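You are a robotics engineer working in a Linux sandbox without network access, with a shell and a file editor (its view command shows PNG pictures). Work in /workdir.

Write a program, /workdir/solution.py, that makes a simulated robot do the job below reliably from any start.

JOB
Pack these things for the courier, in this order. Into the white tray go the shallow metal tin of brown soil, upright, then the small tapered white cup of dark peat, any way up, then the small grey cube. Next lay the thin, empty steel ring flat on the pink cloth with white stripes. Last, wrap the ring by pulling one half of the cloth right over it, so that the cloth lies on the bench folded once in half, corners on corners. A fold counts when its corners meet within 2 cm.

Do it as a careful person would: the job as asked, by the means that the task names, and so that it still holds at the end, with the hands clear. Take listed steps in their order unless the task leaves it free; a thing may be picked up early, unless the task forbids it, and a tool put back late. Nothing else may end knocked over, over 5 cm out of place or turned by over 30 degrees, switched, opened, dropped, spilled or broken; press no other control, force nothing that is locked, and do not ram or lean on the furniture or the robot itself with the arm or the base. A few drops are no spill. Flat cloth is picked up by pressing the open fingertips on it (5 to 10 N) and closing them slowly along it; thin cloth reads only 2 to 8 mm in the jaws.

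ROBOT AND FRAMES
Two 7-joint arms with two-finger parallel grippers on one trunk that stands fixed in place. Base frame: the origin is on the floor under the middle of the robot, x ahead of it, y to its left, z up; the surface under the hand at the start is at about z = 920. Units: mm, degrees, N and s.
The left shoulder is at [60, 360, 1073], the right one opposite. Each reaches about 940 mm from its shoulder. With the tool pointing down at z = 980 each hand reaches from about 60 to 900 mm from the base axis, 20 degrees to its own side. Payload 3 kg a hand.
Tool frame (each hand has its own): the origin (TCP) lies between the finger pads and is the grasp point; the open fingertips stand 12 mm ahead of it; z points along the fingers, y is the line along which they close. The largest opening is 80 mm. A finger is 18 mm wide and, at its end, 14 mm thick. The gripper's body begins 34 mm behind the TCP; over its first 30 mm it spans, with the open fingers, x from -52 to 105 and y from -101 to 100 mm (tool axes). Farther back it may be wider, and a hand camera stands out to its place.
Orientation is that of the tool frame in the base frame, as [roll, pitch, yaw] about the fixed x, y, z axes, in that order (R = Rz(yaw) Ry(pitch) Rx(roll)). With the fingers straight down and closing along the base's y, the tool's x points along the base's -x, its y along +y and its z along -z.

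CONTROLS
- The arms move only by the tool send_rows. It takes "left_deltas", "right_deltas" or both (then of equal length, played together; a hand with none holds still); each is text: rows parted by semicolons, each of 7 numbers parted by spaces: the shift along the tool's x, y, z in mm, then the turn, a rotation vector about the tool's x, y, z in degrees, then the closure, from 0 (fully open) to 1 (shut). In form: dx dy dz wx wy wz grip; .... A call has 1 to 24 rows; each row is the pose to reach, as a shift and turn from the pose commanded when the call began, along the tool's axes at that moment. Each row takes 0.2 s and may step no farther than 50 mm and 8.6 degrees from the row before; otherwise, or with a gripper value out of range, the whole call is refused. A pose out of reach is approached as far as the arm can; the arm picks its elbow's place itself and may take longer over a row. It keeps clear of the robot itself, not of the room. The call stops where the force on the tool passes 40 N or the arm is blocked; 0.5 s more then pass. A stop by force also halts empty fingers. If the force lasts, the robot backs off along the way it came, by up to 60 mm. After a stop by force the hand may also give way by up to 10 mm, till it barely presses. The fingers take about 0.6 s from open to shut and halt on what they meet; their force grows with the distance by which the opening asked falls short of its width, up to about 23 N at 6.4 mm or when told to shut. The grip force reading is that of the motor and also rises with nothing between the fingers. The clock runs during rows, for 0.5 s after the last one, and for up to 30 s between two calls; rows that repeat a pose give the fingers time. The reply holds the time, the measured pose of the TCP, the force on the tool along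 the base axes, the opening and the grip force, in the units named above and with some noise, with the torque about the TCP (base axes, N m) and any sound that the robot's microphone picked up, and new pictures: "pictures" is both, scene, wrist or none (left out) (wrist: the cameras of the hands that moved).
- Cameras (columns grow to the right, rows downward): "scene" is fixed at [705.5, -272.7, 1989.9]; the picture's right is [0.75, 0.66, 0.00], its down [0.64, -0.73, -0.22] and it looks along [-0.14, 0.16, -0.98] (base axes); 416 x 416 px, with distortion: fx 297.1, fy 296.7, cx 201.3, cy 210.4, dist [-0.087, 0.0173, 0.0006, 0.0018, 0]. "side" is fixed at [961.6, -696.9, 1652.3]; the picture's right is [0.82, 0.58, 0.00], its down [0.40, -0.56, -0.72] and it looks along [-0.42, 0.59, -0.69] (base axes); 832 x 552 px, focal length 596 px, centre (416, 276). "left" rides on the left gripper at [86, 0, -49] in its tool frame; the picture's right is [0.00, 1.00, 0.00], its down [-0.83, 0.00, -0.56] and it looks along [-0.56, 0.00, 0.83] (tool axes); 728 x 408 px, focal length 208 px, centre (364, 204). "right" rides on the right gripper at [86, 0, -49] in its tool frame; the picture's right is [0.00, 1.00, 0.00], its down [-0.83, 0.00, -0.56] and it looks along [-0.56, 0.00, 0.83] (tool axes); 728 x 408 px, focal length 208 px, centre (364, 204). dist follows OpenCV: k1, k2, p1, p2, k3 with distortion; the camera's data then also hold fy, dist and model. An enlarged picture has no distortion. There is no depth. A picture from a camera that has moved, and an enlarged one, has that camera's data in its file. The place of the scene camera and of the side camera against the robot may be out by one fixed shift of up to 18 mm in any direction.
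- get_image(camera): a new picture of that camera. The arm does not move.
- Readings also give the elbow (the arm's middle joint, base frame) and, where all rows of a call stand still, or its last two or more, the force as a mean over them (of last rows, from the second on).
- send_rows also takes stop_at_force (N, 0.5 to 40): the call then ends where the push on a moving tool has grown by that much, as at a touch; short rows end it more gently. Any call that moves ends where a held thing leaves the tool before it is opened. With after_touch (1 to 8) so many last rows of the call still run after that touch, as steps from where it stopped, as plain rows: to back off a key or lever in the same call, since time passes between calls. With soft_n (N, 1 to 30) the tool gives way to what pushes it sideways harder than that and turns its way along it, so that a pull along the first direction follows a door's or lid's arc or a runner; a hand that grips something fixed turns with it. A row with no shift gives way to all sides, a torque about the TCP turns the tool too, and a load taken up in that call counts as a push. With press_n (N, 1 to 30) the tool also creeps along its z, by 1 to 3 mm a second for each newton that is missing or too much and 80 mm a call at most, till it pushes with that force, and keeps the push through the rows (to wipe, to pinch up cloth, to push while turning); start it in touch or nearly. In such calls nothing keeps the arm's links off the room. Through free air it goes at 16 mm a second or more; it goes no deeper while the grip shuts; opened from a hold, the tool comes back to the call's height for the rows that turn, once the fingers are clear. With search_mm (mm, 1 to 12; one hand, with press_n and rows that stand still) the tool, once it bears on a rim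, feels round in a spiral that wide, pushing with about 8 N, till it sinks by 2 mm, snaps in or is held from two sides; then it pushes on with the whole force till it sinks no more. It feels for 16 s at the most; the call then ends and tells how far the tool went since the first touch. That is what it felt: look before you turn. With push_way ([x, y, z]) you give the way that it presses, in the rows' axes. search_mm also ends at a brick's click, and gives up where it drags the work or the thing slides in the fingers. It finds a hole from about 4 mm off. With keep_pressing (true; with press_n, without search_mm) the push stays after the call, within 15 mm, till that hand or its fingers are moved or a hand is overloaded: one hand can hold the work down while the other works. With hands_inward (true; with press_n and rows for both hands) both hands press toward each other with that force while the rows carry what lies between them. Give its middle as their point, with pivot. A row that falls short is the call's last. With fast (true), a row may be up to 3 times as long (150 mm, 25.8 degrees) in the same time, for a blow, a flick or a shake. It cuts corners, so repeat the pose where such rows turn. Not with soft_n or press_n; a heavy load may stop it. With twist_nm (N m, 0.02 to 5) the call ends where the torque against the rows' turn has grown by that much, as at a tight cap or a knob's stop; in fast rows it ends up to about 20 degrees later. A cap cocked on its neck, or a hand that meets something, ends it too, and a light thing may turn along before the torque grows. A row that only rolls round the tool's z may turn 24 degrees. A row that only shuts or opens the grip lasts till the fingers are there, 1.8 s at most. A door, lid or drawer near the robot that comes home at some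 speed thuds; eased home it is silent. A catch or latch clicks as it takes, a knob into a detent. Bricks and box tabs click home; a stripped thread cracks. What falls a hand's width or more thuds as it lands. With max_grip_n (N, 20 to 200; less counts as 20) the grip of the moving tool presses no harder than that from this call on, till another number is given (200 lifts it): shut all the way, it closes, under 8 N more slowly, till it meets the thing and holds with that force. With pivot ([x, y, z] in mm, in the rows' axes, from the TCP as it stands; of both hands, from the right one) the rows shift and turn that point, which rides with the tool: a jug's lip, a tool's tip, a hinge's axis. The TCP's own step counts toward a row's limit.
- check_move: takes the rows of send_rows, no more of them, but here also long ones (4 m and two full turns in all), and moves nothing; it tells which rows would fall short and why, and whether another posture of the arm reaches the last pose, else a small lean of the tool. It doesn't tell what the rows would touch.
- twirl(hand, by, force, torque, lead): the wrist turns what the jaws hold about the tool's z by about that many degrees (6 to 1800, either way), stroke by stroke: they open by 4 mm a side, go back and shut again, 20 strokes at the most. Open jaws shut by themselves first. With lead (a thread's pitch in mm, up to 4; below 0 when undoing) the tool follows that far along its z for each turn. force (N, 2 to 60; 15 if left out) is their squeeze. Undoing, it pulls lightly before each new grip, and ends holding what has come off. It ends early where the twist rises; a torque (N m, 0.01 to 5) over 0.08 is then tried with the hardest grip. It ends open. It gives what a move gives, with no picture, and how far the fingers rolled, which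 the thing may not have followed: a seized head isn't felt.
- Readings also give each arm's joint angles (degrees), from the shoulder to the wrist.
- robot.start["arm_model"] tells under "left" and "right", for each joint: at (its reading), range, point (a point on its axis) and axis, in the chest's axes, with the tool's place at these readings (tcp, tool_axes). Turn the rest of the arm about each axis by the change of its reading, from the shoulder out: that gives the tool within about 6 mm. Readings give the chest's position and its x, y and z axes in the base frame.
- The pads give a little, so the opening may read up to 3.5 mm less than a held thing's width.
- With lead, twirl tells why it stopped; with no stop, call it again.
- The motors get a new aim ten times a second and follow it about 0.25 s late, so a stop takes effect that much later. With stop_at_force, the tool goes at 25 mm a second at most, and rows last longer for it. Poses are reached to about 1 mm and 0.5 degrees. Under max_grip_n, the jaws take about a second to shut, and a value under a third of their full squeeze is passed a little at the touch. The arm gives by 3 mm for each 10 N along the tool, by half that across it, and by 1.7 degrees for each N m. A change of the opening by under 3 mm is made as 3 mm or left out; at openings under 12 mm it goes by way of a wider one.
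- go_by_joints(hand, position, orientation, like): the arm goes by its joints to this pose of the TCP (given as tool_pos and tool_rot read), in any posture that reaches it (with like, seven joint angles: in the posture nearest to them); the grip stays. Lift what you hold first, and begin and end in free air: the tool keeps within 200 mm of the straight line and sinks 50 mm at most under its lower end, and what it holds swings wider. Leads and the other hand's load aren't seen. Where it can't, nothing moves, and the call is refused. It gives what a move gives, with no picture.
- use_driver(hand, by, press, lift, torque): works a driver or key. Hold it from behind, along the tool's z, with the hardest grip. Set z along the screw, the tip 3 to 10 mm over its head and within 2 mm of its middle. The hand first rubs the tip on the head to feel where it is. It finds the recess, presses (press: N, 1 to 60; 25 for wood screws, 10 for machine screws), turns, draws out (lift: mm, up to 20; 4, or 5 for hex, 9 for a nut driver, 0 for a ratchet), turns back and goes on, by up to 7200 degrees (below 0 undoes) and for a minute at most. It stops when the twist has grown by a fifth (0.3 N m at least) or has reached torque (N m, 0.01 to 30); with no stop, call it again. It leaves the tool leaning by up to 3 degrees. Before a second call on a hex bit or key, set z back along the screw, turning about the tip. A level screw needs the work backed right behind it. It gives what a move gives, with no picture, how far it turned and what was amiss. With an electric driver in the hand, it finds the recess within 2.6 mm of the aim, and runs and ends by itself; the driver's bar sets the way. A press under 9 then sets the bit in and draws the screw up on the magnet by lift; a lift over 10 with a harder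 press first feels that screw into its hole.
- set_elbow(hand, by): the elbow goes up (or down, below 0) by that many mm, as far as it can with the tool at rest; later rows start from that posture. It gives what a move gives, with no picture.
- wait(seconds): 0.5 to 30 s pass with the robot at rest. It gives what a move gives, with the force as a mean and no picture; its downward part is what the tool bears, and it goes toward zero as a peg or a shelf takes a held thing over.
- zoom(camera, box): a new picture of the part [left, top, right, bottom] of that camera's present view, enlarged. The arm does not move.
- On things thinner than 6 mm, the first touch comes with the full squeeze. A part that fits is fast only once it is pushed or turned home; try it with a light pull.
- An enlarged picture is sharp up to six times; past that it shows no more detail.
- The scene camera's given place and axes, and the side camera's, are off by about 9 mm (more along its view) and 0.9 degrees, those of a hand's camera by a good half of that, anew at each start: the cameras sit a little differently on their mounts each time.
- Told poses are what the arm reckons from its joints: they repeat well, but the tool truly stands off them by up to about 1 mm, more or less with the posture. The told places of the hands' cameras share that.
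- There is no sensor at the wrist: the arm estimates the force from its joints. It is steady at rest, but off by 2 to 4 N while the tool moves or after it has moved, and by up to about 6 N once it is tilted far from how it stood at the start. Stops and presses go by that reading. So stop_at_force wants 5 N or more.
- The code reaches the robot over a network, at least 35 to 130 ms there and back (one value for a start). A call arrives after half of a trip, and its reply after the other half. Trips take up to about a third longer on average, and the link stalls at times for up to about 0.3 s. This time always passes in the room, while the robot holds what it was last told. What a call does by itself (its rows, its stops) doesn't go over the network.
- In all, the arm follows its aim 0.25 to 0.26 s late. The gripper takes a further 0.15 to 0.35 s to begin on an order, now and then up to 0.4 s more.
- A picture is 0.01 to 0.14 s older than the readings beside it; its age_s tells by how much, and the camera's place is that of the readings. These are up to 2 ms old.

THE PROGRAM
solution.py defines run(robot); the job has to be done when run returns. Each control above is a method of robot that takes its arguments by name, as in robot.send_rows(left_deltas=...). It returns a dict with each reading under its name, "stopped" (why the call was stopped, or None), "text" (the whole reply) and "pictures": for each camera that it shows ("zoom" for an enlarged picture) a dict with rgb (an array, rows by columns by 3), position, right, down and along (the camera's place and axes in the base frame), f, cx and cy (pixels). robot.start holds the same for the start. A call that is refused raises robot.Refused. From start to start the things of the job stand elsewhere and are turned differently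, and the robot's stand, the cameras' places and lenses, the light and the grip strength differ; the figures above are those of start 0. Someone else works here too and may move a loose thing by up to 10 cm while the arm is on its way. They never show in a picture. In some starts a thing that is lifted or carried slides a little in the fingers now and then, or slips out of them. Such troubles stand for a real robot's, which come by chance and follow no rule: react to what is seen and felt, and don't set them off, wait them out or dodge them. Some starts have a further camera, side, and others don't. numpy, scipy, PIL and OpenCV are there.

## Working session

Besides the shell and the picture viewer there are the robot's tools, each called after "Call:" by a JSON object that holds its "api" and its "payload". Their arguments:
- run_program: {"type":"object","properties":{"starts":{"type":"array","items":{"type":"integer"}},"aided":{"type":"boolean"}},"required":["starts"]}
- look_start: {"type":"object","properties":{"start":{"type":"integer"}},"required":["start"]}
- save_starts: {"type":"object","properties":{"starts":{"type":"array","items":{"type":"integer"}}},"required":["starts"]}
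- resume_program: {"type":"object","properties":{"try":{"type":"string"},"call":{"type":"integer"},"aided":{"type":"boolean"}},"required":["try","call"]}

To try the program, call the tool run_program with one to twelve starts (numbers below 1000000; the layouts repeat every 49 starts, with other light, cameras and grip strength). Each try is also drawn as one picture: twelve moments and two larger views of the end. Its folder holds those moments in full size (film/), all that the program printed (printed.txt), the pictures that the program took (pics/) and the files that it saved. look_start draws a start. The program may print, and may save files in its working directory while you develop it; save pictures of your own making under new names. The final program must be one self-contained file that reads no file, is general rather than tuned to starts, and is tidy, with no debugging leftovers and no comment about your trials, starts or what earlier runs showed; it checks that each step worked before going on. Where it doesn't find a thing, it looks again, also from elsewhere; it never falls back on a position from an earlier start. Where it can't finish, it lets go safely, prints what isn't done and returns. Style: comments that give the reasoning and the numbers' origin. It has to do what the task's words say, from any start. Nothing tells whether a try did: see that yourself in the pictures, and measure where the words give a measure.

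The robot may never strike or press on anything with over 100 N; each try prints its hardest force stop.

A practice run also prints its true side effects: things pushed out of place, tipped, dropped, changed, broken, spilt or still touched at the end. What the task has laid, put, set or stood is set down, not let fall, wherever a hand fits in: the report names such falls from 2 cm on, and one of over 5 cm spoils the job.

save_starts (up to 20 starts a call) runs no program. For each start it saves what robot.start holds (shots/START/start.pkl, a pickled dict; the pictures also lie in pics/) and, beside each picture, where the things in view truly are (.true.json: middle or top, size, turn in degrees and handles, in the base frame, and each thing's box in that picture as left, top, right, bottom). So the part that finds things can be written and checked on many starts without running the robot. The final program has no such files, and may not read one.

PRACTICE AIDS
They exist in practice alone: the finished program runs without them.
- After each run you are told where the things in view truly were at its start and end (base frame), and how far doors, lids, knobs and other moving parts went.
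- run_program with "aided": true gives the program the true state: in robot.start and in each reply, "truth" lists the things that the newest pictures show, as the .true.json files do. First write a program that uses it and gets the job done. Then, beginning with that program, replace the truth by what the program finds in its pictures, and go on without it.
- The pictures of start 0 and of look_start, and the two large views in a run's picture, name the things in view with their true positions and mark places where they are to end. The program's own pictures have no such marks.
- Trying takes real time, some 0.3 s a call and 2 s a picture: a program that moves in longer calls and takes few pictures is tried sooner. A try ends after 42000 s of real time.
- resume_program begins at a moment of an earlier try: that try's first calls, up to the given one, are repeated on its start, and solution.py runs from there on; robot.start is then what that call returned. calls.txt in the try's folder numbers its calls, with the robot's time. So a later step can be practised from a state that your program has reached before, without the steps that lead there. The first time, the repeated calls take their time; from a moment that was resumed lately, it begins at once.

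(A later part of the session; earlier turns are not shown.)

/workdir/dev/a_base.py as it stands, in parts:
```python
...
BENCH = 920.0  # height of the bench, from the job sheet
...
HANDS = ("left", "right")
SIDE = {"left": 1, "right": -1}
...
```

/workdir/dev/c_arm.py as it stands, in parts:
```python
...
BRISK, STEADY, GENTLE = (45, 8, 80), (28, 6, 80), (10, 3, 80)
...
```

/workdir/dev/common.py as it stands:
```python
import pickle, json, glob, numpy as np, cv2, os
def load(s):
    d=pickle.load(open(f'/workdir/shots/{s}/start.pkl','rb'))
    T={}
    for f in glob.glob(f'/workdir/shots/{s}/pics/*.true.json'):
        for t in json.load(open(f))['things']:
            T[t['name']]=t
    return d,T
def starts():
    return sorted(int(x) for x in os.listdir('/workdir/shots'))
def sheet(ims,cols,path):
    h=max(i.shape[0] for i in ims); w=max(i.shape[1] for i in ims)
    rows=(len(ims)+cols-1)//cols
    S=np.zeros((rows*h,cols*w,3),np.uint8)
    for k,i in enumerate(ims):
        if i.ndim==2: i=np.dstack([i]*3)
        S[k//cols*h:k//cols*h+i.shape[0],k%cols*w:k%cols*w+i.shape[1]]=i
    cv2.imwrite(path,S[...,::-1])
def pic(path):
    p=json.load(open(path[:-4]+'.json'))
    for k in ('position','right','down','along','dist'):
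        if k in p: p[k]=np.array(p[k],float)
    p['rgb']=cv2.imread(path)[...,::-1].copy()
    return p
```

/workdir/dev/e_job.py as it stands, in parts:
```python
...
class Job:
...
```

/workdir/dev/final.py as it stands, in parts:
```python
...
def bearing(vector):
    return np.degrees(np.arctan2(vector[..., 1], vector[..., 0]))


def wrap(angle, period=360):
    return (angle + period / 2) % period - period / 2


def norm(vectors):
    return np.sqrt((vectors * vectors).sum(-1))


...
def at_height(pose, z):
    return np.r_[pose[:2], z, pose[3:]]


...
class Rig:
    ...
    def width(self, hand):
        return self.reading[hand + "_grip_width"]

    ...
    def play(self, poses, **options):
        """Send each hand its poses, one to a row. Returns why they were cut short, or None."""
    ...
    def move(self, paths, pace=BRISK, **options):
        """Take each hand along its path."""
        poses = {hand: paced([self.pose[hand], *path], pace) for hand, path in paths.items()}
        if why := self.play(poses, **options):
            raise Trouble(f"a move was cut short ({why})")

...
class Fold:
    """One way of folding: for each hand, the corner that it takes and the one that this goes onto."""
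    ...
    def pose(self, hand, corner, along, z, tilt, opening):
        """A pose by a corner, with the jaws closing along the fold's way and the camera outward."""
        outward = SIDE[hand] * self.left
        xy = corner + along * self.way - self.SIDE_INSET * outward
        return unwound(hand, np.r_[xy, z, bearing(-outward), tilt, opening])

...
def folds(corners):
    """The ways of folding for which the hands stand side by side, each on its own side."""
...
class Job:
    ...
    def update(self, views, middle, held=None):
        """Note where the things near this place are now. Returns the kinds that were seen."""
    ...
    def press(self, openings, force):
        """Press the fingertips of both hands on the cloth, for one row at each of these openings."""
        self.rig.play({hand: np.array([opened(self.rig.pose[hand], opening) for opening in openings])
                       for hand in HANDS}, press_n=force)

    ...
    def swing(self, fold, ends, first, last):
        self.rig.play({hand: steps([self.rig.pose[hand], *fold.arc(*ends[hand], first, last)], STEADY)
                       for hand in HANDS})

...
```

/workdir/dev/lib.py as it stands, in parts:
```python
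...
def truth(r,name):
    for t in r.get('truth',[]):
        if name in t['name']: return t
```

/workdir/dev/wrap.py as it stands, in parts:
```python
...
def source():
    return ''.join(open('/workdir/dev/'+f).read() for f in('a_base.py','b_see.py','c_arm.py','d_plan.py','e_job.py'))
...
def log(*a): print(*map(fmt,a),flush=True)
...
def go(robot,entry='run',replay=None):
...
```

Call:
{"api": "run_program", "payload": {"starts": [0,34,16,12], "aided": true}}

```text
start 0: the program ran to its end; ended at 212 s after 153 calls; force stops 0; side effects: none; picture: runs/013_start0/film.png
truly, at the start (base frame, mm): wet soil tin middle [763.0, 356.0, 934.0], turned -86.0 degrees; sample tray middle [783.0, 69.0, 935.0], turned 133.0 degrees; peat crucible middle [462.0, 81.0, 940.0], turned 16.0 degrees; test mortar cube middle [701.0, 192.0, 945.0], turned 165.0 degrees; specimen ring middle [659.0, -436.0, 930.0], turned -85.0 degrees; dish cloth middle [523.0, -129.0, 921.0], its own corners [[525.0, 93.0, 921.0], [310.0, -119.0, 921.0], [519.0, -340.0, 921.0], [734.0, -127.0, 921.0]], 100% lying open; island right side top [636.0, -141.0, 920.0], turned -135.0 degrees
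truly, at the end (base frame, mm): wet soil tin middle [748.0, 52.0, 938.0], turned 5.0 degrees; sample tray middle [783.0, 69.0, 935.0], turned 133.0 degrees; peat crucible middle [783.0, 114.0, 944.0], turned -60.0 degrees; test mortar cube middle [814.0, 40.0, 949.0], turned 166.0 degrees; specimen ring middle [563.0, -86.0, 931.0], turned -84.0 degrees; dish cloth middle [575.0, -79.0, 925.0], its own corners [[523.0, 88.0, 921.0], [516.0, 71.0, 930.0], [719.0, -140.0, 930.0], [727.0, -133.0, 921.0]], 50% lying open; island right side top [636.0, -141.0, 920.0], turned -135.0 degrees; rubber stamp middle [820.0, -424.0, 959.0], turned -45.0 degrees; rubber bung middle [920.0, -15.0, 934.0], turned -135.0 degrees; red clay sample bag middle [990.0, -170.0, 929.0]
ok Done: finding the things.
 Done: the tin into the tray.
 Done: the cup into the tray.
 Trying again: the arm finds no way for the cube.
 Trying again: the arm finds no way for the cube.
 Done: the cube into the tray.
 Done: the ring onto the cloth.
 Done: the fold over the ring.

start 34: the program ran to its end; ended at 150 s after 116 calls; force stops 0; side effects: none; picture: runs/013_start34/film.png
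truly, at the start (base frame, mm): wet soil tin middle [330.0, 265.0, 934.0], turned -75.0 degrees; sample tray middle [535.0, 146.0, 935.0], turned -83.0 degrees; peat crucible middle [322.0, 100.0, 940.0], turned -177.0 degrees; test mortar cube middle [341.0, 503.0, 945.0], turned 84.0 degrees; specimen ring middle [732.0, 19.0, 930.0], turned 86.0 degrees; dish cloth middle [511.0, -121.0, 921.0], its own corners [[355.0, 37.0, 921.0], [353.0, -265.0, 921.0], [657.0, -274.0, 921.0], [659.0, 29.0, 921.0]], 100% lying open; island right side top [600.0, -50.0, 920.0], turned -90.0 degrees; rubber bung middle [713.0, 240.0, 934.0], turned -90.0 degrees; rubber stamp middle [930.0, -120.0, 959.0], turned 0.0 degrees
truly, at the end (base frame, mm): wet soil tin middle [503.0, 130.0, 938.0], turned -75.0 degrees; sample tray middle [535.0, 146.0, 935.0], turned -83.0 degrees; peat crucible middle [570.0, 124.0, 944.0], turned -149.0 degrees; test mortar cube middle [341.0, 503.0, 945.0], turned 84.0 degrees; specimen ring middle [732.0, 19.0, 930.0], turned 86.0 degrees; dish cloth middle [511.0, -121.0, 921.0], its own corners [[355.0, 37.0, 921.0], [353.0, -265.0, 921.0], [657.0, -274.0, 921.0], [659.0, 29.0, 921.0]], 100% lying open; island right side top [600.0, -50.0, 920.0], turned -90.0 degrees
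ok Done: finding the things.
 Done: the tin into the tray.
 Done: the cup into the tray.
 Trying again: the hand met something on its way down to the cube.
 Trying again: the hand met something on its way down to the cube.
 Trying again: the hand met something on its way down to the cube.
 Trying again: the hand met something on its way down to the cube.
 Trying again: the hand met something on its way down to the cube.
 Trying again: the hand met something on its way down to the cube.
 Not done: the cube into the tray; the ring onto the cloth; the fold over the ring. Reason: the cube would not stay where it was put.

start 16: the program ran to its end; ended at 150 s after 105 calls; force stops 0; side effects: none; picture: runs/013_start16/film.png
truly, at the start (base frame, mm): wet soil tin middle [704.0, 205.0, 934.0], turned 40.0 degrees; sample tray middle [715.0, 12.0, 935.0], turned -47.0 degrees; peat crucible middle [579.0, 120.0, 940.0], turned 12.0 degrees; test mortar cube middle [705.0, 374.0, 945.0], turned -64.0 degrees; specimen ring middle [677.0, -226.0, 930.0], turned -21.0 degrees; dish cloth middle [452.0, -129.0, 921.0], its own corners [[455.0, 94.0, 921.0], [239.0, -119.0, 921.0], [448.0, -339.0, 921.0], [664.0, -127.0, 921.0]], 100% lying open; island right side top [566.0, -141.0, 920.0], turned -135.0 degrees; rubber stamp middle [750.0, -424.0, 959.0], turned -45.0 degrees
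truly, at the end (base frame, mm): wet soil tin middle [689.0, -9.0, 938.0], turned 40.0 degrees; sample tray middle [715.0, 12.0, 935.0], turned -47.0 degrees; peat crucible middle [722.0, 53.0, 944.0], turned -79.0 degrees; test mortar cube middle [765.0, -11.0, 949.0], turned -34.0 degrees; specimen ring middle [414.0, -82.0, 931.0], turned -19.0 degrees; dish cloth middle [402.0, -75.0, 925.0], its own corners [[459.0, 88.0, 921.0], [245.0, -118.0, 921.0], [265.0, -139.0, 937.0], [461.0, 77.0, 927.0]], 50% lying open; island right side top [566.0, -141.0, 920.0], turned -135.0 degrees; rubber bung middle [872.0, -37.0, 934.0], turned -135.0 degrees
truly, parts that move: core cabinet left drawer slides from 0 (shut) to 360 (open) mm: 0 at the start, 0 to 0 on the way, 0 at the end; core cabinet right drawer slides from 0 (shut) to 360 (open) mm: 0 at the start, 0 to 0 on the way, 0 at the end
ok Done: finding the things.
 Done: the tin into the tray.
 Done: the cup into the tray.
 Done: the cube into the tray.
 Done: the ring onto the cloth.
 Done: the fold over the ring.

start 12: the program ran to its end; ended at 143 s after 109 calls; force stops 0; side effects: none; picture: runs/013_start12/film.png
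truly, at the start (base frame, mm): wet soil tin middle [581.0, 191.0, 934.0], turned 154.0 degrees; sample tray middle [760.0, 75.0, 935.0], turned 135.0 degrees; peat crucible middle [496.0, 105.0, 940.0], turned 100.0 degrees; test mortar cube middle [663.0, 325.0, 945.0], turned -38.0 degrees; specimen ring middle [545.0, -333.0, 930.0], turned -16.0 degrees; dish cloth middle [452.0, -129.0, 921.0], its own corners [[455.0, 93.0, 921.0], [239.0, -119.0, 921.0], [448.0, -340.0, 921.0], [664.0, -127.0, 921.0]], 100% lying open; island right side top [566.0, -141.0, 920.0], turned -135.0 degrees
truly, at the end (base frame, mm): wet soil tin middle [730.0, 61.0, 938.0], turned 121.0 degrees; sample tray middle [760.0, 75.0, 935.0], turned 135.0 degrees; peat crucible middle [764.0, 114.0, 944.0], turned 175.0 degrees; test mortar cube middle [803.0, 48.0, 949.0], turned -38.0 degrees; specimen ring middle [416.0, -84.0, 931.0], turned -18.0 degrees; dish cloth middle [404.0, -78.0, 925.0], its own corners [[460.0, 86.0, 921.0], [248.0, -128.0, 921.0], [249.0, -125.0, 924.0], [462.0, 76.0, 924.0]], 50% lying open; island right side top [566.0, -141.0, 920.0], turned -135.0 degrees; rubber bung middle [851.0, -16.0, 934.0], turned -135.0 degrees
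truly, parts that move: core cabinet left drawer slides from 0 (shut) to 360 (open) mm: 0 at the start, 0 to 0 on the way, 0 at the end; core cabinet right drawer slides from 0 (shut) to 360 (open) mm: 0 at the start, 0 to 0 on the way, 0 at the end
ok Done: finding the things.
 Done: the tin into the tray.
 Done: the cup into the tray.
 Done: the cube into the tray.
 Done: the ring onto the cloth.
 Done: the fold over the ring.
```

```bash
cd /workdir; for s in 0 34 16 12; do cp runs/013_start$s/calls.pkl data/runs/013_$s.pkl; done; sed -n '/^Done: the cup/,/^Done: the cube/p' runs/013_start0/log.txt | grep -v "update" | cut -c1-330 | head -70; echo ------; sed -n '/^Done: the cup/,$p' runs/013_start34/log.txt | cut -c1-260 | head -34; grep "Rail" runs/01[23]_start34/log.txt
```

```text
Done: the cup into the tray.
approach cube left [702.9 192.6 955.  -14.8  20.   66. ] [ 826.7   52.2  959.  -194.8   20.    60. ]
    #45 check every row is in reach
    #46 t74.3 rows 14 l [ 702.3  192.7 1015.9] F[1. 1. 0.] w66.6 g0 
    #47 check every row is in reach
    #50 t79.7 rows 14 l [702.6 192.2 954.4] F[-0.  1.  1.] w66.6 g0 
    #51 t81.1 rows 1 l [702.8 192.3 954.9] F[-0.  1.  1.] w50.0 g23 
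width 50.00
    #52 t83.0 rows 6 l [ 702.9  191.3 1000.3] F[ 0.  1. -4.] w50.0 g23 
      TRUTH test mortar cube [701. 191. 990.] yaw 165.0 tilt 0
put [ 826.6   52.4  959.  -194.8   20.    60. ]
    #53 check left hand would fall short: row 20 (row 20: the arm is stretched; short by 26.0 mm and 287.0 degrees; another posture of the arm reaches the last pose)
    #54 check left hand would fall short: row 20 (row 20: the arm is stretched; short by 16.0 mm and 299.0 degrees; another posture of the arm reaches the last pose)
    #55 check left hand would fall short: row 20 (row 20: the arm is stretched; short by 15.0 mm and 310.0 degrees; another posture of the arm reaches the last pose)
    #56 check left hand would fall short: row 19 (row 19: the arm is stretched; short by 33.0 mm and 309.0 degrees; another posture of the arm reaches the last pose)
Trying again: the arm finds no way for the cube.
    #57 check every row is in reach
    #58 t86.0 rows 2 l [702.9 192.9 996.3] F[ 0.  0. -3.] w50.0 g22 
      TRUTH test mortar cube [702. 193. 986.] yaw 165.0 tilt 0
    #59 t88.6 rows 10 l [701.9 192.2 954.8] F[0. 0. 0.] w50.0 g23 
      TRUTH test mortar cube [700. 193. 945.] yaw 165.0 tilt 0
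    #60 t90.0 rows 1 l [701.7 192.1 953.8] F[ 1. -0.  1.] w65.9 g0 
    #61 t91.9 rows 6 l [ 701.8  192.5 1025.8] F[ 0.  0. -0.] w65.9 g0 
    #62 check every row is in reach
    #63 t93.8 rows 6 l [ 640.6  208.6 1150.4] F[2. 2. 0.] w79.9 g0 
  search cube [700.9 192. ] 0.72
approach cube left [700.9 192.  955.  -14.8  20.   66. ] [ 825.8   52.1  959.  -194.8   20.    60. ]
    #66 check every row is in reach
    #67 t99.2 rows 6 l [ 700.9  191.8 1013.6] F[-0.  0. -0.] w65.9 g0 
    #68 check every row is in reach
    #71 t104.1 rows 13 l [701.1 192.3 954.9] F[-0. -0.  0.] w65.9 g0 
    #72 t106.0 rows 1 l [700.7 191.8 955.4] F[-0. -1.  0.] w50.0 g24 
width 50.00
    #73 t107.8 rows 6 l [701.5 193.3 999.8] F[ 0. -0. -3.] w50.0 g23 
      TRUTH test mortar cube [701. 193. 990.] yaw 166.0 tilt 1
put [ 826.6   52.2  959.  -194.8   20.    60. ]
    #74 check left hand would fall short: row 20 (row 20: the arm is stretched; short by 26.0 mm and 287.0 degrees; another posture of the arm reaches the last pose)
    #75 check left hand would fall short: row 20 (row 20: the arm is stretched; short by 16.0 mm and 300.0 degrees; another posture of the arm reaches the last pose)
    #76 check left hand would fall short: row 20 (row 20: the arm is stretched; short by 14.0 mm and 311.0 degrees; another posture of the arm reaches the last pose)
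    #77 check left hand would fall short: row 19 (row 19: the arm is stretched; short by 33.0 mm and 310.0 degrees; another posture of the arm reaches the last pose)
Trying again: the arm finds no way for the cube.
    #78 check every row is in reach
    #79 t110.8 rows 2 l [701.2 192.2 996.5] F[ 0. -1. -2.] w50.0 g23 
      TRUTH test mortar cube [700. 192. 986.] yaw 165.0 tilt 1
    #80 t113.8 rows 10 l [701.5 192.2 955.2] F[ 1. -1. -2.] w50.0 g22 stopped in row 10 (left hand): the force on the tool changed by as muc
      TRUTH test mortar cube [701. 192. 945.] yaw 165.0 tilt 0
    #81 t115.1 rows 1 l [701.5 192.2 955.2] F[ 1. -1.  1.] w65.9 g0 
    #82 t116.9 rows 6 l [ 701.4  192.5 1026.1] F[ 1.  0. -1.] w65.9 g0 
    #83 check every row is in reach
    #84 t118.9 rows 6 l [ 640.7  207.8 1150.2] F[1. 0. 0.] w79.9 g0 
  search cube [701.6 192. ] 0.71
approach cube left [701.6 192.  955.  -14.8  20.   66. ] [ 825.9   52.2  959.  -194.8   20.    60. ]
    #87 check every row is in reach
    #88 t124.3 rows 6 l [ 701.8  193.2 1013.9] F[0. 0. 0.] w65.9 g0 
    #89 check left hand would fall short: row 21 (row 21: the arm is stretched; short by 14.0 mm and 294.0 degrees; another posture of the arm reaches the last pose)
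    #90 check left hand would fall short: row 20 (row 20: the arm is stretched; short by 31.0 mm and 288.0 degrees; another posture of the arm reaches the last pose)
    #91 check left hand would fall short: row 20 (row 20: the arm is stretched; short by 15.0 mm and 310.0 degrees; another posture of the arm reaches the last pose)
    #92 check left hand would fall short: row 19 (row 19: the arm is stretched; short by 32.0 mm and 310.0 degrees; another posture of the arm reaches the last pose)
approach cube left [701.6 192.  955.  -14.8 -10.   66. ] [813.3  40.6 959.  -14.8 -10.   60. ]
    #93 check every row is in reach
    #94 t130.0 rows 6 l [ 701.1  191.2 1015.5] F[-1.  1. -1.] w65.9 g0 
    #95 check every row is in reach
    #98 t135.4 rows 14 l [701.9 192.8 954.1] F[-1.  0.  1.] w65.9 g0 
    #99 t137.1 rows 1 l [701.7 192.7 954.4] F[-3.  1.  2.] w50.0 g23 
width 50.00
    #100 t139.0 rows 6 l [ 701.3  192.5 1000.9] F[-0.  0. -4.] w50.0 g23 
      TRUTH test mortar cube [701. 193. 991.] yaw 165.0 tilt 0
put [814.   40.6 959.  -14.8 -10.   60. ]
    #101 check every row is in reach
    #102 t143.0 rows 12 l [ 813.9   41.4 1000.4] F[-1.  0. -4.] w50.0 g23 
------
Done: the cup into the tray.
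approach cube left [325.9 507.  955.   -9.4 -20.   70.4] [549.2 206.6 959.  -69.4 -20.   60. ]
    #45 check every row is in reach
    #46 t72.5 rows 20 l [ 324.8  505.6 1015.4] F[-1.  0.  2.] w70.9 g0 
    #47 check every row is in reach
  update cube [342.  504.2] 84.27 0.69 [ 1.3 -0.3]
    #50 t76.5 rows 14 l [327.1 506.5 977.7] F[-2.  0.  3.] w70.9 g0  left hand out of reach, approached as far as the arm can: row 10 (row 10: the arm would meet the robot's body; short by 4.0 mm and 0.0 degrees)
Trying again: the hand met something on its way down to the cube.
    #51 t77.4 rows 1 l [327.  506.6 977.8] F[-2.  0.  3.] w70.9 g0 
    #52 t79.0 rows 5 l [ 326.9  506.6 1025.1] F[-0. -1.  2.] w70.9 g0 
    #53 check every row is in reach
    #54 t82.0 rows 10 l [ 354.4  510.3 1149.6] F[-2.  0.  2.] w77.8 g0 
  search cube [340.  504.5] 0.63
approach cube left [325.3 507.3 955.  -10.7 -20.   70.4] [549.6 206.7 959.  -70.7 -20.   60. ]
    #57 check every row is in reach
    #58 t85.9 rows 10 l [ 325.1  507.  1015.2] F[-2.  0.  1.] w70.9 g0 
    #59 check every row is in reach
  update cube [342.  504.5] 84.27 0.72 [2. 0.]
    #62 t89.8 rows 14 l [327.7 507.5 977.4] F[-2.  0.  2.] w70.9 g0  left hand out of reach, approached as far as the arm can: row 10 (row 10: the arm would meet the robot's body; short by 4.0 mm and 0.0 degrees)
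Trying again: the hand met something on its way down to the cube.
    #63 t90.7 rows 1 l [327.7 507.6 977.4] F[-2.  0.  2.] w70.9 g0 
    #64 t92.3 rows 5 l [ 327.1  507.  1025. ] F[-1. -1.  1.] w70.9 g0 
    #65 check every row is in reach
    #66 t95.2 rows 10 l [ 354.1  509.9 1150. ] F[-1. -0.  1.] w79.9 g0 
  search cube [340.  504.2] 0.63
approach cube left [325.3 506.9 955.  -10.7 -20.   70.4] [549.6 206.7 959.  -70.7 -20.   60. ]
    #69 check every row is in reach
    #70 t99.1 rows 10 l [ 325.5  506.9 1015.8] F[-2.  1.  2.] w70.9 g0 
    #71 check every row is in reach
  update cube [342.6 504.4] 84.27 0.70 [2.6 0.3]
    #74 t103.1 rows 14 l [327.9 507.4 977.5] F[-1. -1.  3.] w70.9 g0  left hand out of reach, approached as far as the arm can: row 10 (row 10: the arm would meet the robot's body; short by 5.0 mm and 0.0 degrees)
Trying again: the hand met something on its way down to the cube.
    #75 t104.0 rows 1 l [327.9 507.5 977.6] F[-1. -1.  3.] w70.9 g0 
    #76 t105.7 rows 5 l [ 327.2  507.6 1025.3] F[-2.  0.  0.] w70.9 g0 
runs/012_start34/log.txt:Rail(xy=array([368.2, 455.6]), yaw=np.float64(0.2014369997094354))
runs/013_start34/log.txt:Rail(xy=array([368.3, 456.4]), yaw=np.float64(0.09478706801201654))
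```

```bash
cd /workdir; for s in 0 16 12; do echo "=== $s"; grep "^corners\|fold option" runs/013_start$s/log.txt; sed -n '/^Done: the ring/,$p' runs/013_start$s/log.txt | grep -v "update\|check" | cut -c1-270; done
```

```text
=== 0
corners [ 526.2   89.9  310.8 -118.8  519.5 -338.6  734.3 -130.6]
fold option 0.67 [0.7 0.7]
Done: the ring onto the cloth.
    #130 t180.0 rows 20 r [ 518.6 -312.6 1010. ] F[-1.  1.  1.] w28.1 g0 
    #131 t184.2 rows 17 l [ 336.7 -120.8 1009.3] F[ 0.  1. -0.] w27.8 g0 
  cloth shift [ 522.7 -124.5] 0.93 [-0.2 -0.2] [4 4]
fold {'left': (array([ 337.6, -120.8,  934. ,  -46.2,    0. ,   28. ]), array([512.5,  46.7, 939. , -46.2,   0. ,  28. ])), 'right': (array([ 518.7, -311.7,  934. ,  133.8,    0. ,   28. ]), array([ 695.5, -142.5,  939. ,  133.8,    0. ,   28. ]))}
    #135 t186.2 rows 4 l [ 337.9 -121.   938.5] F[ 0.  1. -0.] w27.8 g0 r [ 518.9 -311.3  937.5] F[ 0.  2. -1.] w28.1 g0 
    #136 t187.8 rows 5 l [ 338.  -121.1  934.5] F[-0.  2.  7.] w27.8 g0 r [ 519.4 -311.2  934.1] F[-0.  2.  8.] w28.1 g0 
    #137 t192.0 rows 9 l [ 338.1 -121.6  934.5] F[2. 1. 6.] w2.2 g23 r [ 519.6 -311.1  934.1] F[2. 2. 7.] w2.2 g23 
      TRUTH specimen ring [563. -87. 931.] yaw -84.0 tilt 0
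      TRUTH dish cloth [ 515.   85.  921.  317. -114.  921.  526. -332.  921.  726. -135.  921.]
widths [2.2, 2.2]
    #138 t194.5 rows 9 l [ 426.3  -36.8 1037.7] F[-0.  0. -1.] w2.2 g23 r [ 607.3 -227.2 1036.9] F[-1.  0. -1.] w2.2 g23 
      TRUTH dish cloth [ 517.   86.  921.  406.  -28. 1019.  618. -244. 1016.  726. -135.  921.]
widths [2.2, 2.2]
  cloth shift [526.2  89.9] 0.97 [-7.5 -9.3] [3 4]
  cloth shift [ 734.3 -130.6] 0.95 [-10.1  -6.6] [4 3]
    #142 t197.3 rows 9 l [505.1  37.7 939.2] F[0. 1. 0.] w2.2 g23 r [ 685.4 -149.3  939.3] F[ 0.  0. -1.] w2.2 g23 
      TRUTH dish cloth [ 522.   87.  921.  484.   44.  924.  693. -169.  923.  727. -133.  921.]
widths [2.2, 2.2]
    #143 t199.8 rows 4 l [504.8  38.1 939.2] F[ 0.  1. -0.] w30.3 g0 r [ 685.2 -149.2  938.8] F[ 0.  0. -2.] w30.3 g0 
      TRUTH dish cloth [ 521.   87.  921.  478.   33.  924.  690. -170.  925.  726. -133.  921.]
    #144 t203.2 rows 14 l [517.8  50.  938.9] F[-0.  0. -0.] w10.4 g0 r [ 698.2 -137.1  939. ] F[ 1.  2. -2.] w10.4 g0 
      TRUTH dish cloth [ 523.   88.  921.  514.   67.  926.  716. -141.  925.  726. -133.  921.]
    #145 t204.5 rows 3 l [518.   49.9 935.8] F[-2.  1.  6.] w10.4 g0 r [ 698.5 -136.9  935.6] F[-0.  0.  6.] w10.0 g0 
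      TRUTH dish cloth [ 523.   88.  921.  515.   67.  923.  717. -141.  923.  727. -133.  921.]
    #146 t205.9 rows 4 l [517.8  49.8 975.8] F[ 0.  1. -1.] w10.4 g0 r [ 698.3 -136.7  975. ] F[ 0. -0. -1.] w10.4 g0 
      TRUTH dish cloth [ 523.   88.  921.  516.   71.  930.  719. -140.  930.  727. -133.  921.]
    #149 t208.0 rows 6 l [ 482.2   18.1 1090.5] F[ 0. -0. -1.] w30.3 g0 
    #150 t211.5 rows 6 r [ 659.  -170.3 1089.9] F[ 0.  1. -0.] w30.3 g0 
folded left [517.2  75.3] [424.  -22.2] [518.7  80.6]
  over 16.35 outline [-1.5 -5.2]
folded right [ 725.3 -133.3] [ 628.3 -236.3] [ 724.2 -137.2]
  over 19.67 outline [1.1 3.9]
Done: the fold over the ring.
wall 1914.35 cpu 41.62
=== 16
corners [ 454.5   90.7  239.5 -119.1  447.6 -338.3  663.3 -130. ]
fold option 0.29 [-0.7  0.7]
Done: the ring onto the cloth.
    #85 t119.5 rows 18 l [ 636.5 -130.5 1008.1] F[ 2. -0.  1.] w28.1 g0 r [ 449.4 -311.3 1009. ] F[ 2. -0.  1.] w28.1 g0 
  cloth shift [ 451.2 -124.2] 0.95 [ 0.2 -0.5] [3 3]
fold {'left': (array([ 636.4, -130.8,  934. , -136.2,    0. ,   28. ]), array([ 466.1,   46.7,  939. , -136.2,    0. ,   28. ])), 'right': (array([ 449.6, -311.5,  934. ,   43.8,    0. ,   28. ]), array([ 277.8, -132.5,  939. ,   43.8,    0. ,   28. ]))}
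    #89 t122.5 rows 4 l [ 636.4 -130.4  938.7] F[2. 0. 1.] w28.1 g0 r [ 449.3 -311.7  938.2] F[0. 1. 2.] w28.1 g0 
    #90 t124.1 rows 5 l [ 636.5 -131.   934. ] F[ 1. -0.  7.] w28.1 g0 r [ 449.5 -311.5  934.2] F[ 0. -1.  7.] w28.1 g0 
    #91 t134.3 rows 9 l [ 635.8 -131.   933.9] F[ 0. -0.  7.] w2.2 g21 r [ 449.5 -311.   934.1] F[2. 0. 7.] w1.9 g44 
      TRUTH specimen ring [415. -82. 931.] yaw -19.0 tilt 0
      TRUTH dish cloth [ 465.   85.  921.  248. -126.  921.  441. -332.  921.  658. -122.  921.]
widths [2.2, 1.9]
    #92 t136.7 rows 9 l [ 551.7  -41.7 1038.1] F[ 1. -1.  2.] w2.2 g20 r [ 363.8 -222.6 1039.4] F[2. 0. 1.] w1.9 g44 
      TRUTH dish cloth [ 466.   86.  921.  248. -125.  921.  353. -240. 1018.  571.  -31. 1017.]
widths [2.2, 1.9]
  cloth shift [454.5  90.7] 0.97 [10.7 -9.6] [3 4]
  cloth shift [ 239.5 -119.1] 0.94 [10.7 -7.3] [3 3]
    #96 t139.5 rows 9 l [475.7  35.9 939.7] F[ 1. -1.  2.] w2.2 g21 r [ 288.4 -140.4  938.4] F[0. 0. 2.] w1.9 g44 
      TRUTH dish cloth [ 457.   88.  921.  250. -122.  921.  280. -160.  923.  497.   44.  925.]
widths [2.2, 1.9]
    #97 t141.1 rows 4 l [475.8  36.  939.6] F[ 2. -1.  2.] w30.3 g0 r [ 288.4 -140.5  938.5] F[0. 1. 1.] w30.3 g0 
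      TRUTH dish cloth [ 458.   88.  921.  248. -121.  921.  291. -168.  924.  491.   47.  931.]
    #98 t145.2 rows 14 l [464.   48.8 939.2] F[ 0. -0.  2.] w10.4 g0 r [ 275.8 -128.   939.5] F[1. 0. 2.] w9.2 g2 
      TRUTH dish cloth [ 459.   88.  921.  245. -117.  921.  268. -142.  926.  460.   77.  924.]
    #99 t146.4 rows 3 l [463.8  48.8 937.1] F[ 1. -1.  2.] w10.4 g0 r [ 275.6 -127.6  937.7] F[1. 0. 1.] w10.0 g0 
    #100 t147.8 rows 4 l [462.8  49.  979.3] F[-0. -0.  0.] w10.4 g0 r [ 275.7 -127.6  978.6] F[ 1. -0.  1.] w10.0 g0 
      TRUTH dish cloth [ 459.   88.  921.  245. -118.  921.  265. -139.  937.  461.   77.  927.]
    #102 t149.7 rows 6 l [ 500.4   16.1 1090.2] F[1. 0. 1.] w30.3 g0 r [ 314.3 -163.1 1089.9] F[1. 0. 1.] w30.0 g0 
folded left [459.3  82.9] [557.6 -27.9] [465.2  81. ]
  over 10.52 outline [-5.8  1.8]
folded right [ 247.2 -117.7] [ 341.4 -230.9] [ 250.2 -126.5]
  over 18.50 outline [-2.9  8.7]
Done: the fold over the ring.
wall 1557.44 cpu 27.92
=== 12
corners [ 454.7   89.2  241.5 -118.5  449.1 -338.1  662.3 -129.4]
fold option 0.46 [-0.7  0.7]
Done: the ring onto the cloth.
    #89 t119.3 rows 19 l [ 635.5 -129.5 1010.2] F[-3. -1. -0.] w27.6 g0 r [ 451.  -311.1 1009.2] F[-0.  1. -0.] w28.2 g0 
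  cloth shift [ 451.9 -124.2] 0.94 [-0.4  0.3] [3 3]
fold {'left': (array([ 635.4, -130.3,  934. , -136.1,    0. ,   28. ]), array([ 466.8,   45. ,  939. , -136.1,    0. ,   28. ])), 'right': (array([ 451. , -311.3,  934. ,   43.9,    0. ,   28. ]), array([ 278.8, -132.2,  939. ,   43.9,    0. ,   28. ]))}
    #93 t121.6 rows 4 l [ 635.9 -131.3  938.1] F[-2.  1. -2.] w27.6 g0 r [ 450.9 -311.2  938.5] F[-0.  0.  0.] w28.2 g0 
    #94 t123.2 rows 5 l [ 636.2 -131.6  933.9] F[-1.  3.  7.] w27.6 g0 r [ 450.8 -311.2  933.7] F[-1. -1.  6.] w28.2 g0 
    #95 t127.5 rows 9 l [ 636.  -131.7  933.9] F[-0.  0.  7.] w2.3 g21 r [ 451.4 -310.8  933.8] F[-2. -1.  7.] w2.2 g21 
      TRUTH specimen ring [416. -84. 931.] yaw -18.0 tilt 0
      TRUTH dish cloth [ 464.   85.  921.  248. -128.  921.  442. -332.  921.  658. -122.  921.]
widths [2.3, 2.2]
    #96 t129.8 rows 9 l [ 550.7  -41.8 1035.2] F[-1.  0. -2.] w2.2 g21 r [ 364.8 -222.5 1038.8] F[ 2.  1. -1.] w2.2 g21 
      TRUTH dish cloth [ 464.   85.  921.  247. -126.  921.  355. -243. 1019.  570.  -30. 1014.]
widths [2.2, 2.2]
  cloth shift [454.7  89.2] 0.97 [  9.6 -10.2] [3 4]
  cloth shift [ 241.5 -118.5] 0.94 [ 9.2 -7.6] [3 3]
    #100 t132.6 rows 9 l [476.7  34.8 939.4] F[-2. -0. -2.] w2.2 g21 r [ 288.2 -139.5  940.8] F[ 0. -0.  7.] w2.2 g21 
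      TRUTH dish cloth [ 459.   87.  921.  249. -126.  921.  279. -160.  924.  498.   44.  925.]
widths [2.2, 2.2]
    #101 t135.2 rows 4 l [476.6  34.7 939.8] F[-2.  0. -2.] w30.2 g0 r [ 287.8 -139.   939. ] F[ 0. -0. -0.] w30.2 g0 
      TRUTH dish cloth [ 459.   86.  921.  248. -127.  921.  281. -153.  946.  491.   33.  944.]
    #102 t138.5 rows 14 l [464.1  47.7 939.2] F[-1.  0. -2.] w10.2 g0 r [ 275.8 -127.4  939.6] F[-1.  0.  0.] w10.2 g0 
      TRUTH dish cloth [ 459.   86.  921.  248. -128.  921.  250. -125.  925.  462.   76.  925.]
    #103 t139.6 rows 3 l [464.4  47.5 934.6] F[-4.  2.  8.] w10.4 g0 r [ 275.8 -127.2  934.9] F[-1.  0.  3.] w10.2 g0 
    #104 t141.0 rows 4 l [464.1  47.5 975.4] F[ 0. -0. -3.] w10.2 g0 r [ 275.1 -127.   977.7] F[-1. -0. -0.] w10.2 g0 
    #106 t142.8 rows 6 l [ 498.9   15.4 1089.9] F[-2.  2. -3.] w30.2 g0 r [ 313.5 -162.4 1090.5] F[-1.  1.  0.] w30.2 g0 
folded left [460.5  81.9] [558.8 -28.5] [464.3  79.1]
  over 7.83 outline [-3.8  2.8]
folded right [ 250.5 -125.8] [ 348.  -234.4] [ 250.7 -126.1]
  over 2.79 outline [-0.2  0.3]
Done: the fold over the ring.
wall 1412.85 cpu 27.12
```

```bash
cd /workdir/dev; cat > t_end.py <<'E'
import sys,pickle,cv2,numpy as np
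from common import sheet
ims=[]
for f in sys.argv[1:]:
    C=pickle.load(open('/workdir/data/runs/%s.pkl'%f,'rb'))
    P=[list(r['pictures'].values())[0]['rgb'] for n,k,r in C if n in('get_image','zoom')][-3:]
    ims+=[cv2.resize(P[0][:300,180:560],None,fx=1.5,fy=1.5,interpolation=cv2.INTER_CUBIC),cv2.resize(P[1][:300,180:560],None,fx=1.5,fy=1.5,interpolation=cv2.INTER_CUBIC),P[2]]
sheet(ims,3,'/workdir/view/a.png')
E
python t_end.py 013_0 013_16 013_12
```

```text
(no output)
```

View /workdir/view/a.png

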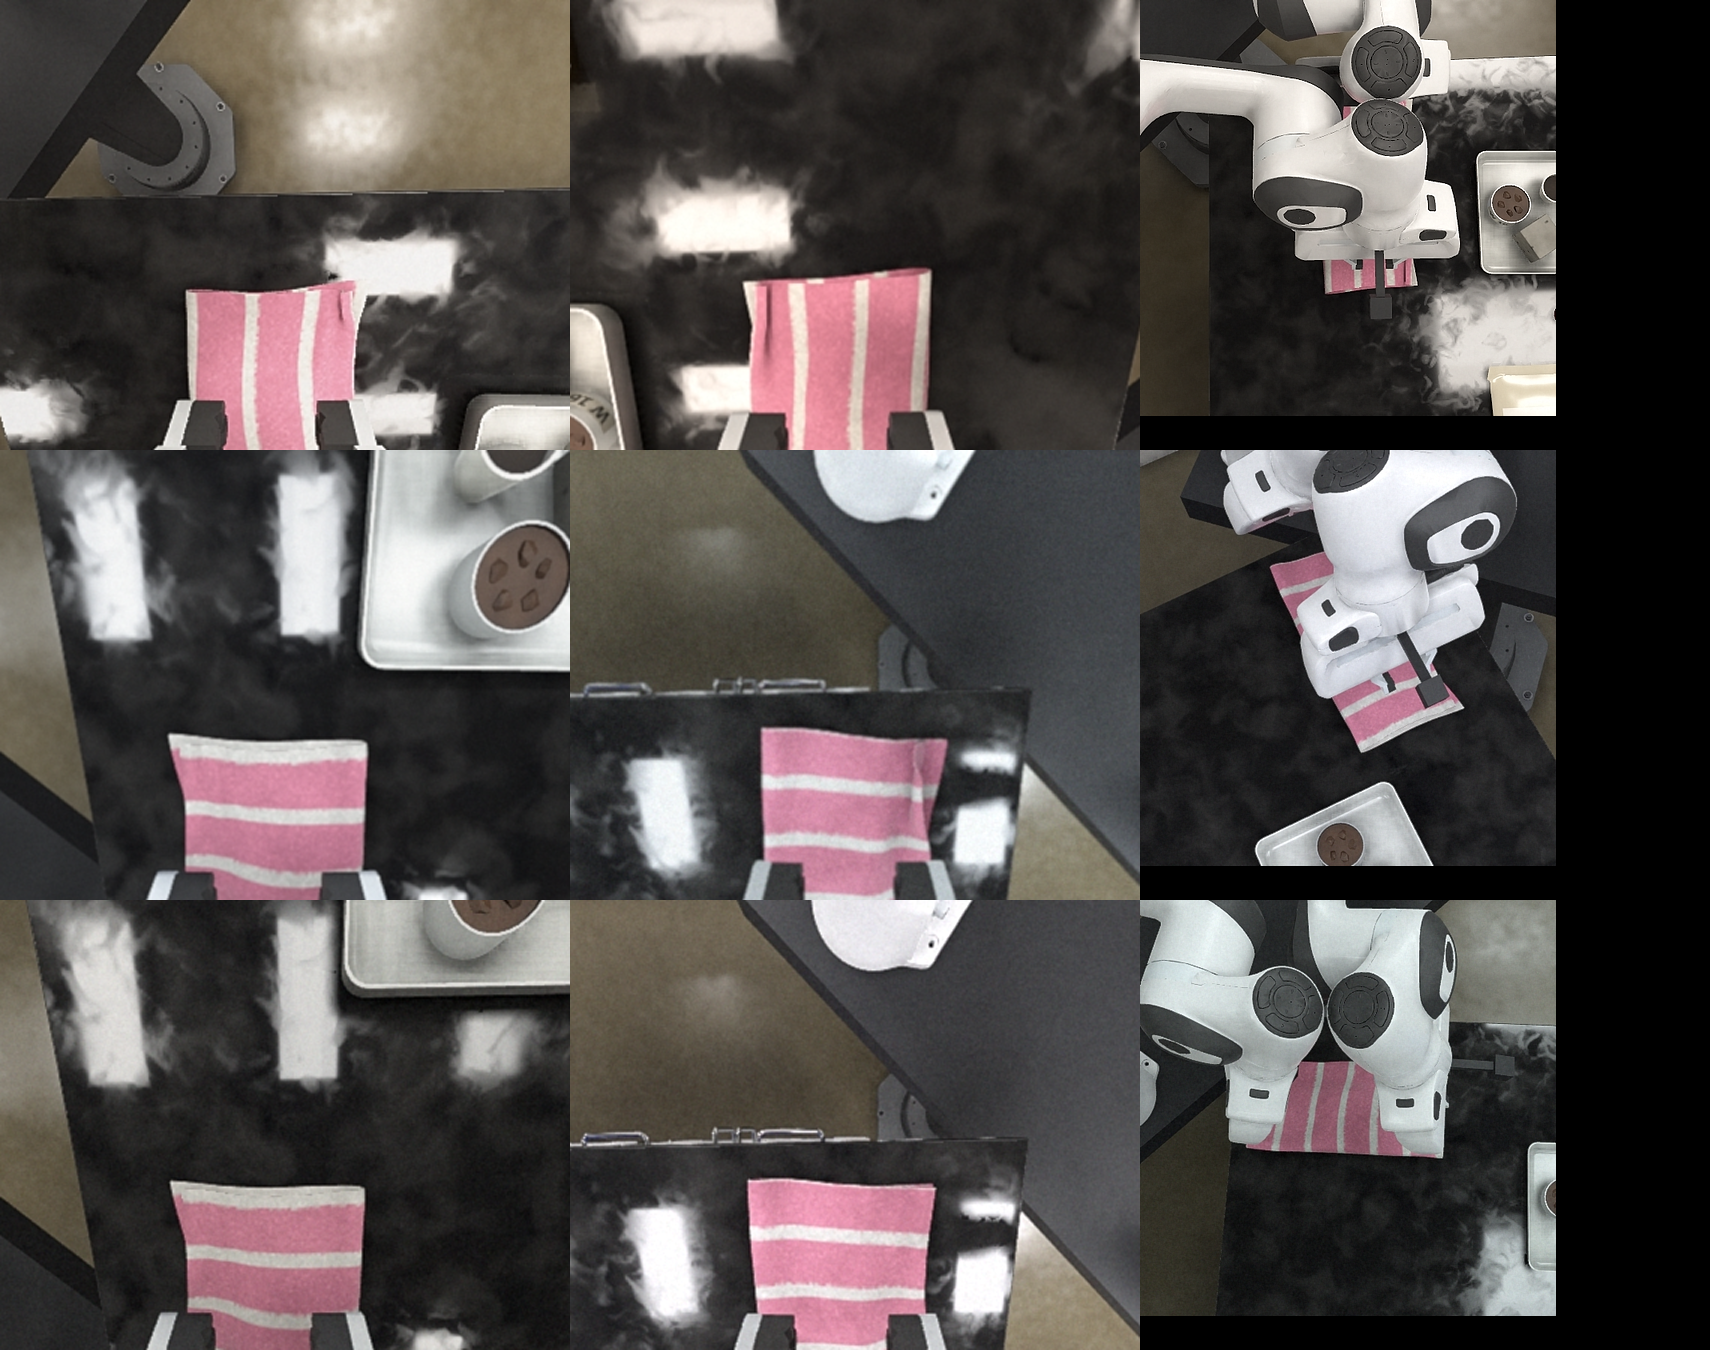

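```bash
cd /workdir/dev
cat > x_fold.py <<'E'
"""Fold-only experiments with the truth. Variants are drawn in turn from variants.json."""
import json, fcntl, os, numpy as np, cv2
def draw():
    with open('/workdir/dev/variants.json','r+') as f:
        fcntl.flock(f,fcntl.LOCK_EX); L=json.load(f); v=L[0]; f.seek(0); f.truncate(); json.dump(L[1:]+L[:1],f)
    return v
def entry(robot,G):
    globals().update({k:v for k,v in G.items() if not k.startswith('__')})
    P=dict(inset=18,side=20,opening=28,anchor=0,z=939,over=36,wide=30,shift=0,pre=None,sweep=(42,941),press=18,force=5,ring=0,arc=105,pinch=7,lead=0)
    v=draw(); P.update(v); log('VARIANT',v)
    job=Job(robot); rig=job.rig
    def corners(): return robot.truth['dish cloth'].reshape(4,3).copy()
    K=corners(); order=np.argsort(bearing(K[:,:2]-K[:,:2].mean(0)))
    Fold.EDGE_INSET,Fold.SIDE_INSET,Fold.OPENING,Fold.RELEASE_Z,Fold.OVERHANG,Fold.ARC=P['inset'],P['side'],P['opening'],P['z'],P['over'],P['arc']
    fold=min(folds(K[order,:2]),key=lambda f:sum(f.ends(h,job.fixed)[0] for h in HANDS)+0.1*f.way[0])
    src={h:norm(K[:,:2]-fold.source[h]).argmin() for h in HANDS}; tgt={h:norm(K[:,:2]-fold.target[h]).argmin() for h in HANDS}
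    ends={h:list(fold.ends(h,job.fixed)[1:]) for h in HANDS}
    out=[]
    def note(name,ref=None):
        for t in rig.reading['truth']:
            if 'own_corners' in t: K=np.array(t['own_corners'])
        s=name.ljust(7)
        for h in HANDS:
            base=K[tgt[h],:2] if ref is None else ref[h][:2]; d=K[src[h],:2]-base
            s+=' | %4.0f %4.0f %3.0f w%4.1f'%(d@fold.way,d@fold.left*SIDE[h],K[src[h],2]-921,rig.width(h))
        out.append(s); log(s); return K
    def snap(name):
        ims=[robot.get_image(camera=h)['pictures'][h]['rgb'][130:330,244:484] for h in HANDS]
        cv2.imwrite('snap_%s.png'%name,np.hstack(ims)[...,::-1])
    def rel(base,*points): return {h:[np.r_[base[h][:2]+a*fold.way,z,base[h][3:5],o] for a,z,o in points] for h in HANDS}
    job.go({h:at_height(ends[h][0],BENCH+60) for h in HANDS})
    rig.move({h:[at_height(ends[h][0],fold.PINCH_Z+4)] for h in HANDS},STEADY)
    job.press([fold.OPENING]*5,P['pinch'])
    base={h:rig.pose[h].copy() for h in HANDS}
    os_=[*np.linspace(fold.OPENING,0,9)[1:],0]
    rig.play({h:np.array(rel(base,*[(P['anchor']*(fold.OPENING-o)/2,base[h][2],o) for o in os_])[h]) for h in HANDS},press_n=P['pinch'])
    for h in HANDS: ends[h][0][:2]+=P['anchor']*fold.OPENING/2*fold.way
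    note('pinch',{h:rig.pose[h] for h in HANDS})
    job.swing(fold,ends,20,90); K=note('top',{h:rig.pose[h] for h in HANDS})
    for h in HANDS: ends[h][1][:2]+=K[tgt[h],:2]-fold.target[h]
    job.swing(fold,ends,100,180)
    base={h:rig.pose[h].copy() for h in HANDS}; note('land',base)
    if P.get('code'): exec(open('/workdir/dev/'+P['code']).read(),{**globals(),**locals()})
    else:
        rig.move(rel(base,(P['shift'],P['z'],P['wide'])),(10,3,12)); note('open',base); snap('open')
        if P['pre']: rig.move(rel(base,*P['pre']),(14,3,30)); note('pre',base)
        if P['sweep']:
            a,z=P['sweep']; rig.move(rel(base,(rig.pose['left'][:2]@fold.way-base['left'][:2]@fold.way,z,P['wide']),(a+P['wide']/2-15,z,P['wide']),(a+P['wide']/2-15,961,P['wide'])),(14,3,30)); note('sweep',base)
        if P['press'] is not None:
            rig.move(rel(base,(P['press'],961,10),(P['press'],937,10)),(14,3,30)); job.press([10]*3,P['force'])
        rig.move({h:[at_height(rig.pose[h],1000)] for h in HANDS},(20,3,30))
    note('end',base); note('MISS'); snap('end')
    with open('/workdir/dev/fold_results.txt','a') as f:
        f.write('== %s way %s grip %s %s\n'%(os.getcwd()[-22:],fold.way,[round(c[2][h+'_grasp_force']) for c in robot.calls if 'left_grip_width' in c[2] and c[2]['left_grip_width']<5 for h in HANDS][:2],v)+'\n'.join(out)+'\n')
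E
cat > variants.json <<'E'
[{"z":947,"wide":40},{"inset":9,"z":941,"over":30},{"inset":9,"z":947,"wide":40,"over":30},{"z":947,"wide":40},{"inset":9,"z":941,"over":30},{"inset":9,"z":947,"wide":40,"over":30}]
E
cat > ../solution.py <<'E'
import sys; sys.path.insert(0,'/workdir/dev')
import wrap, x_fold
def run(robot):
    wrap.go(robot, x_fold.entry)
E
```

```text
(no output)
```

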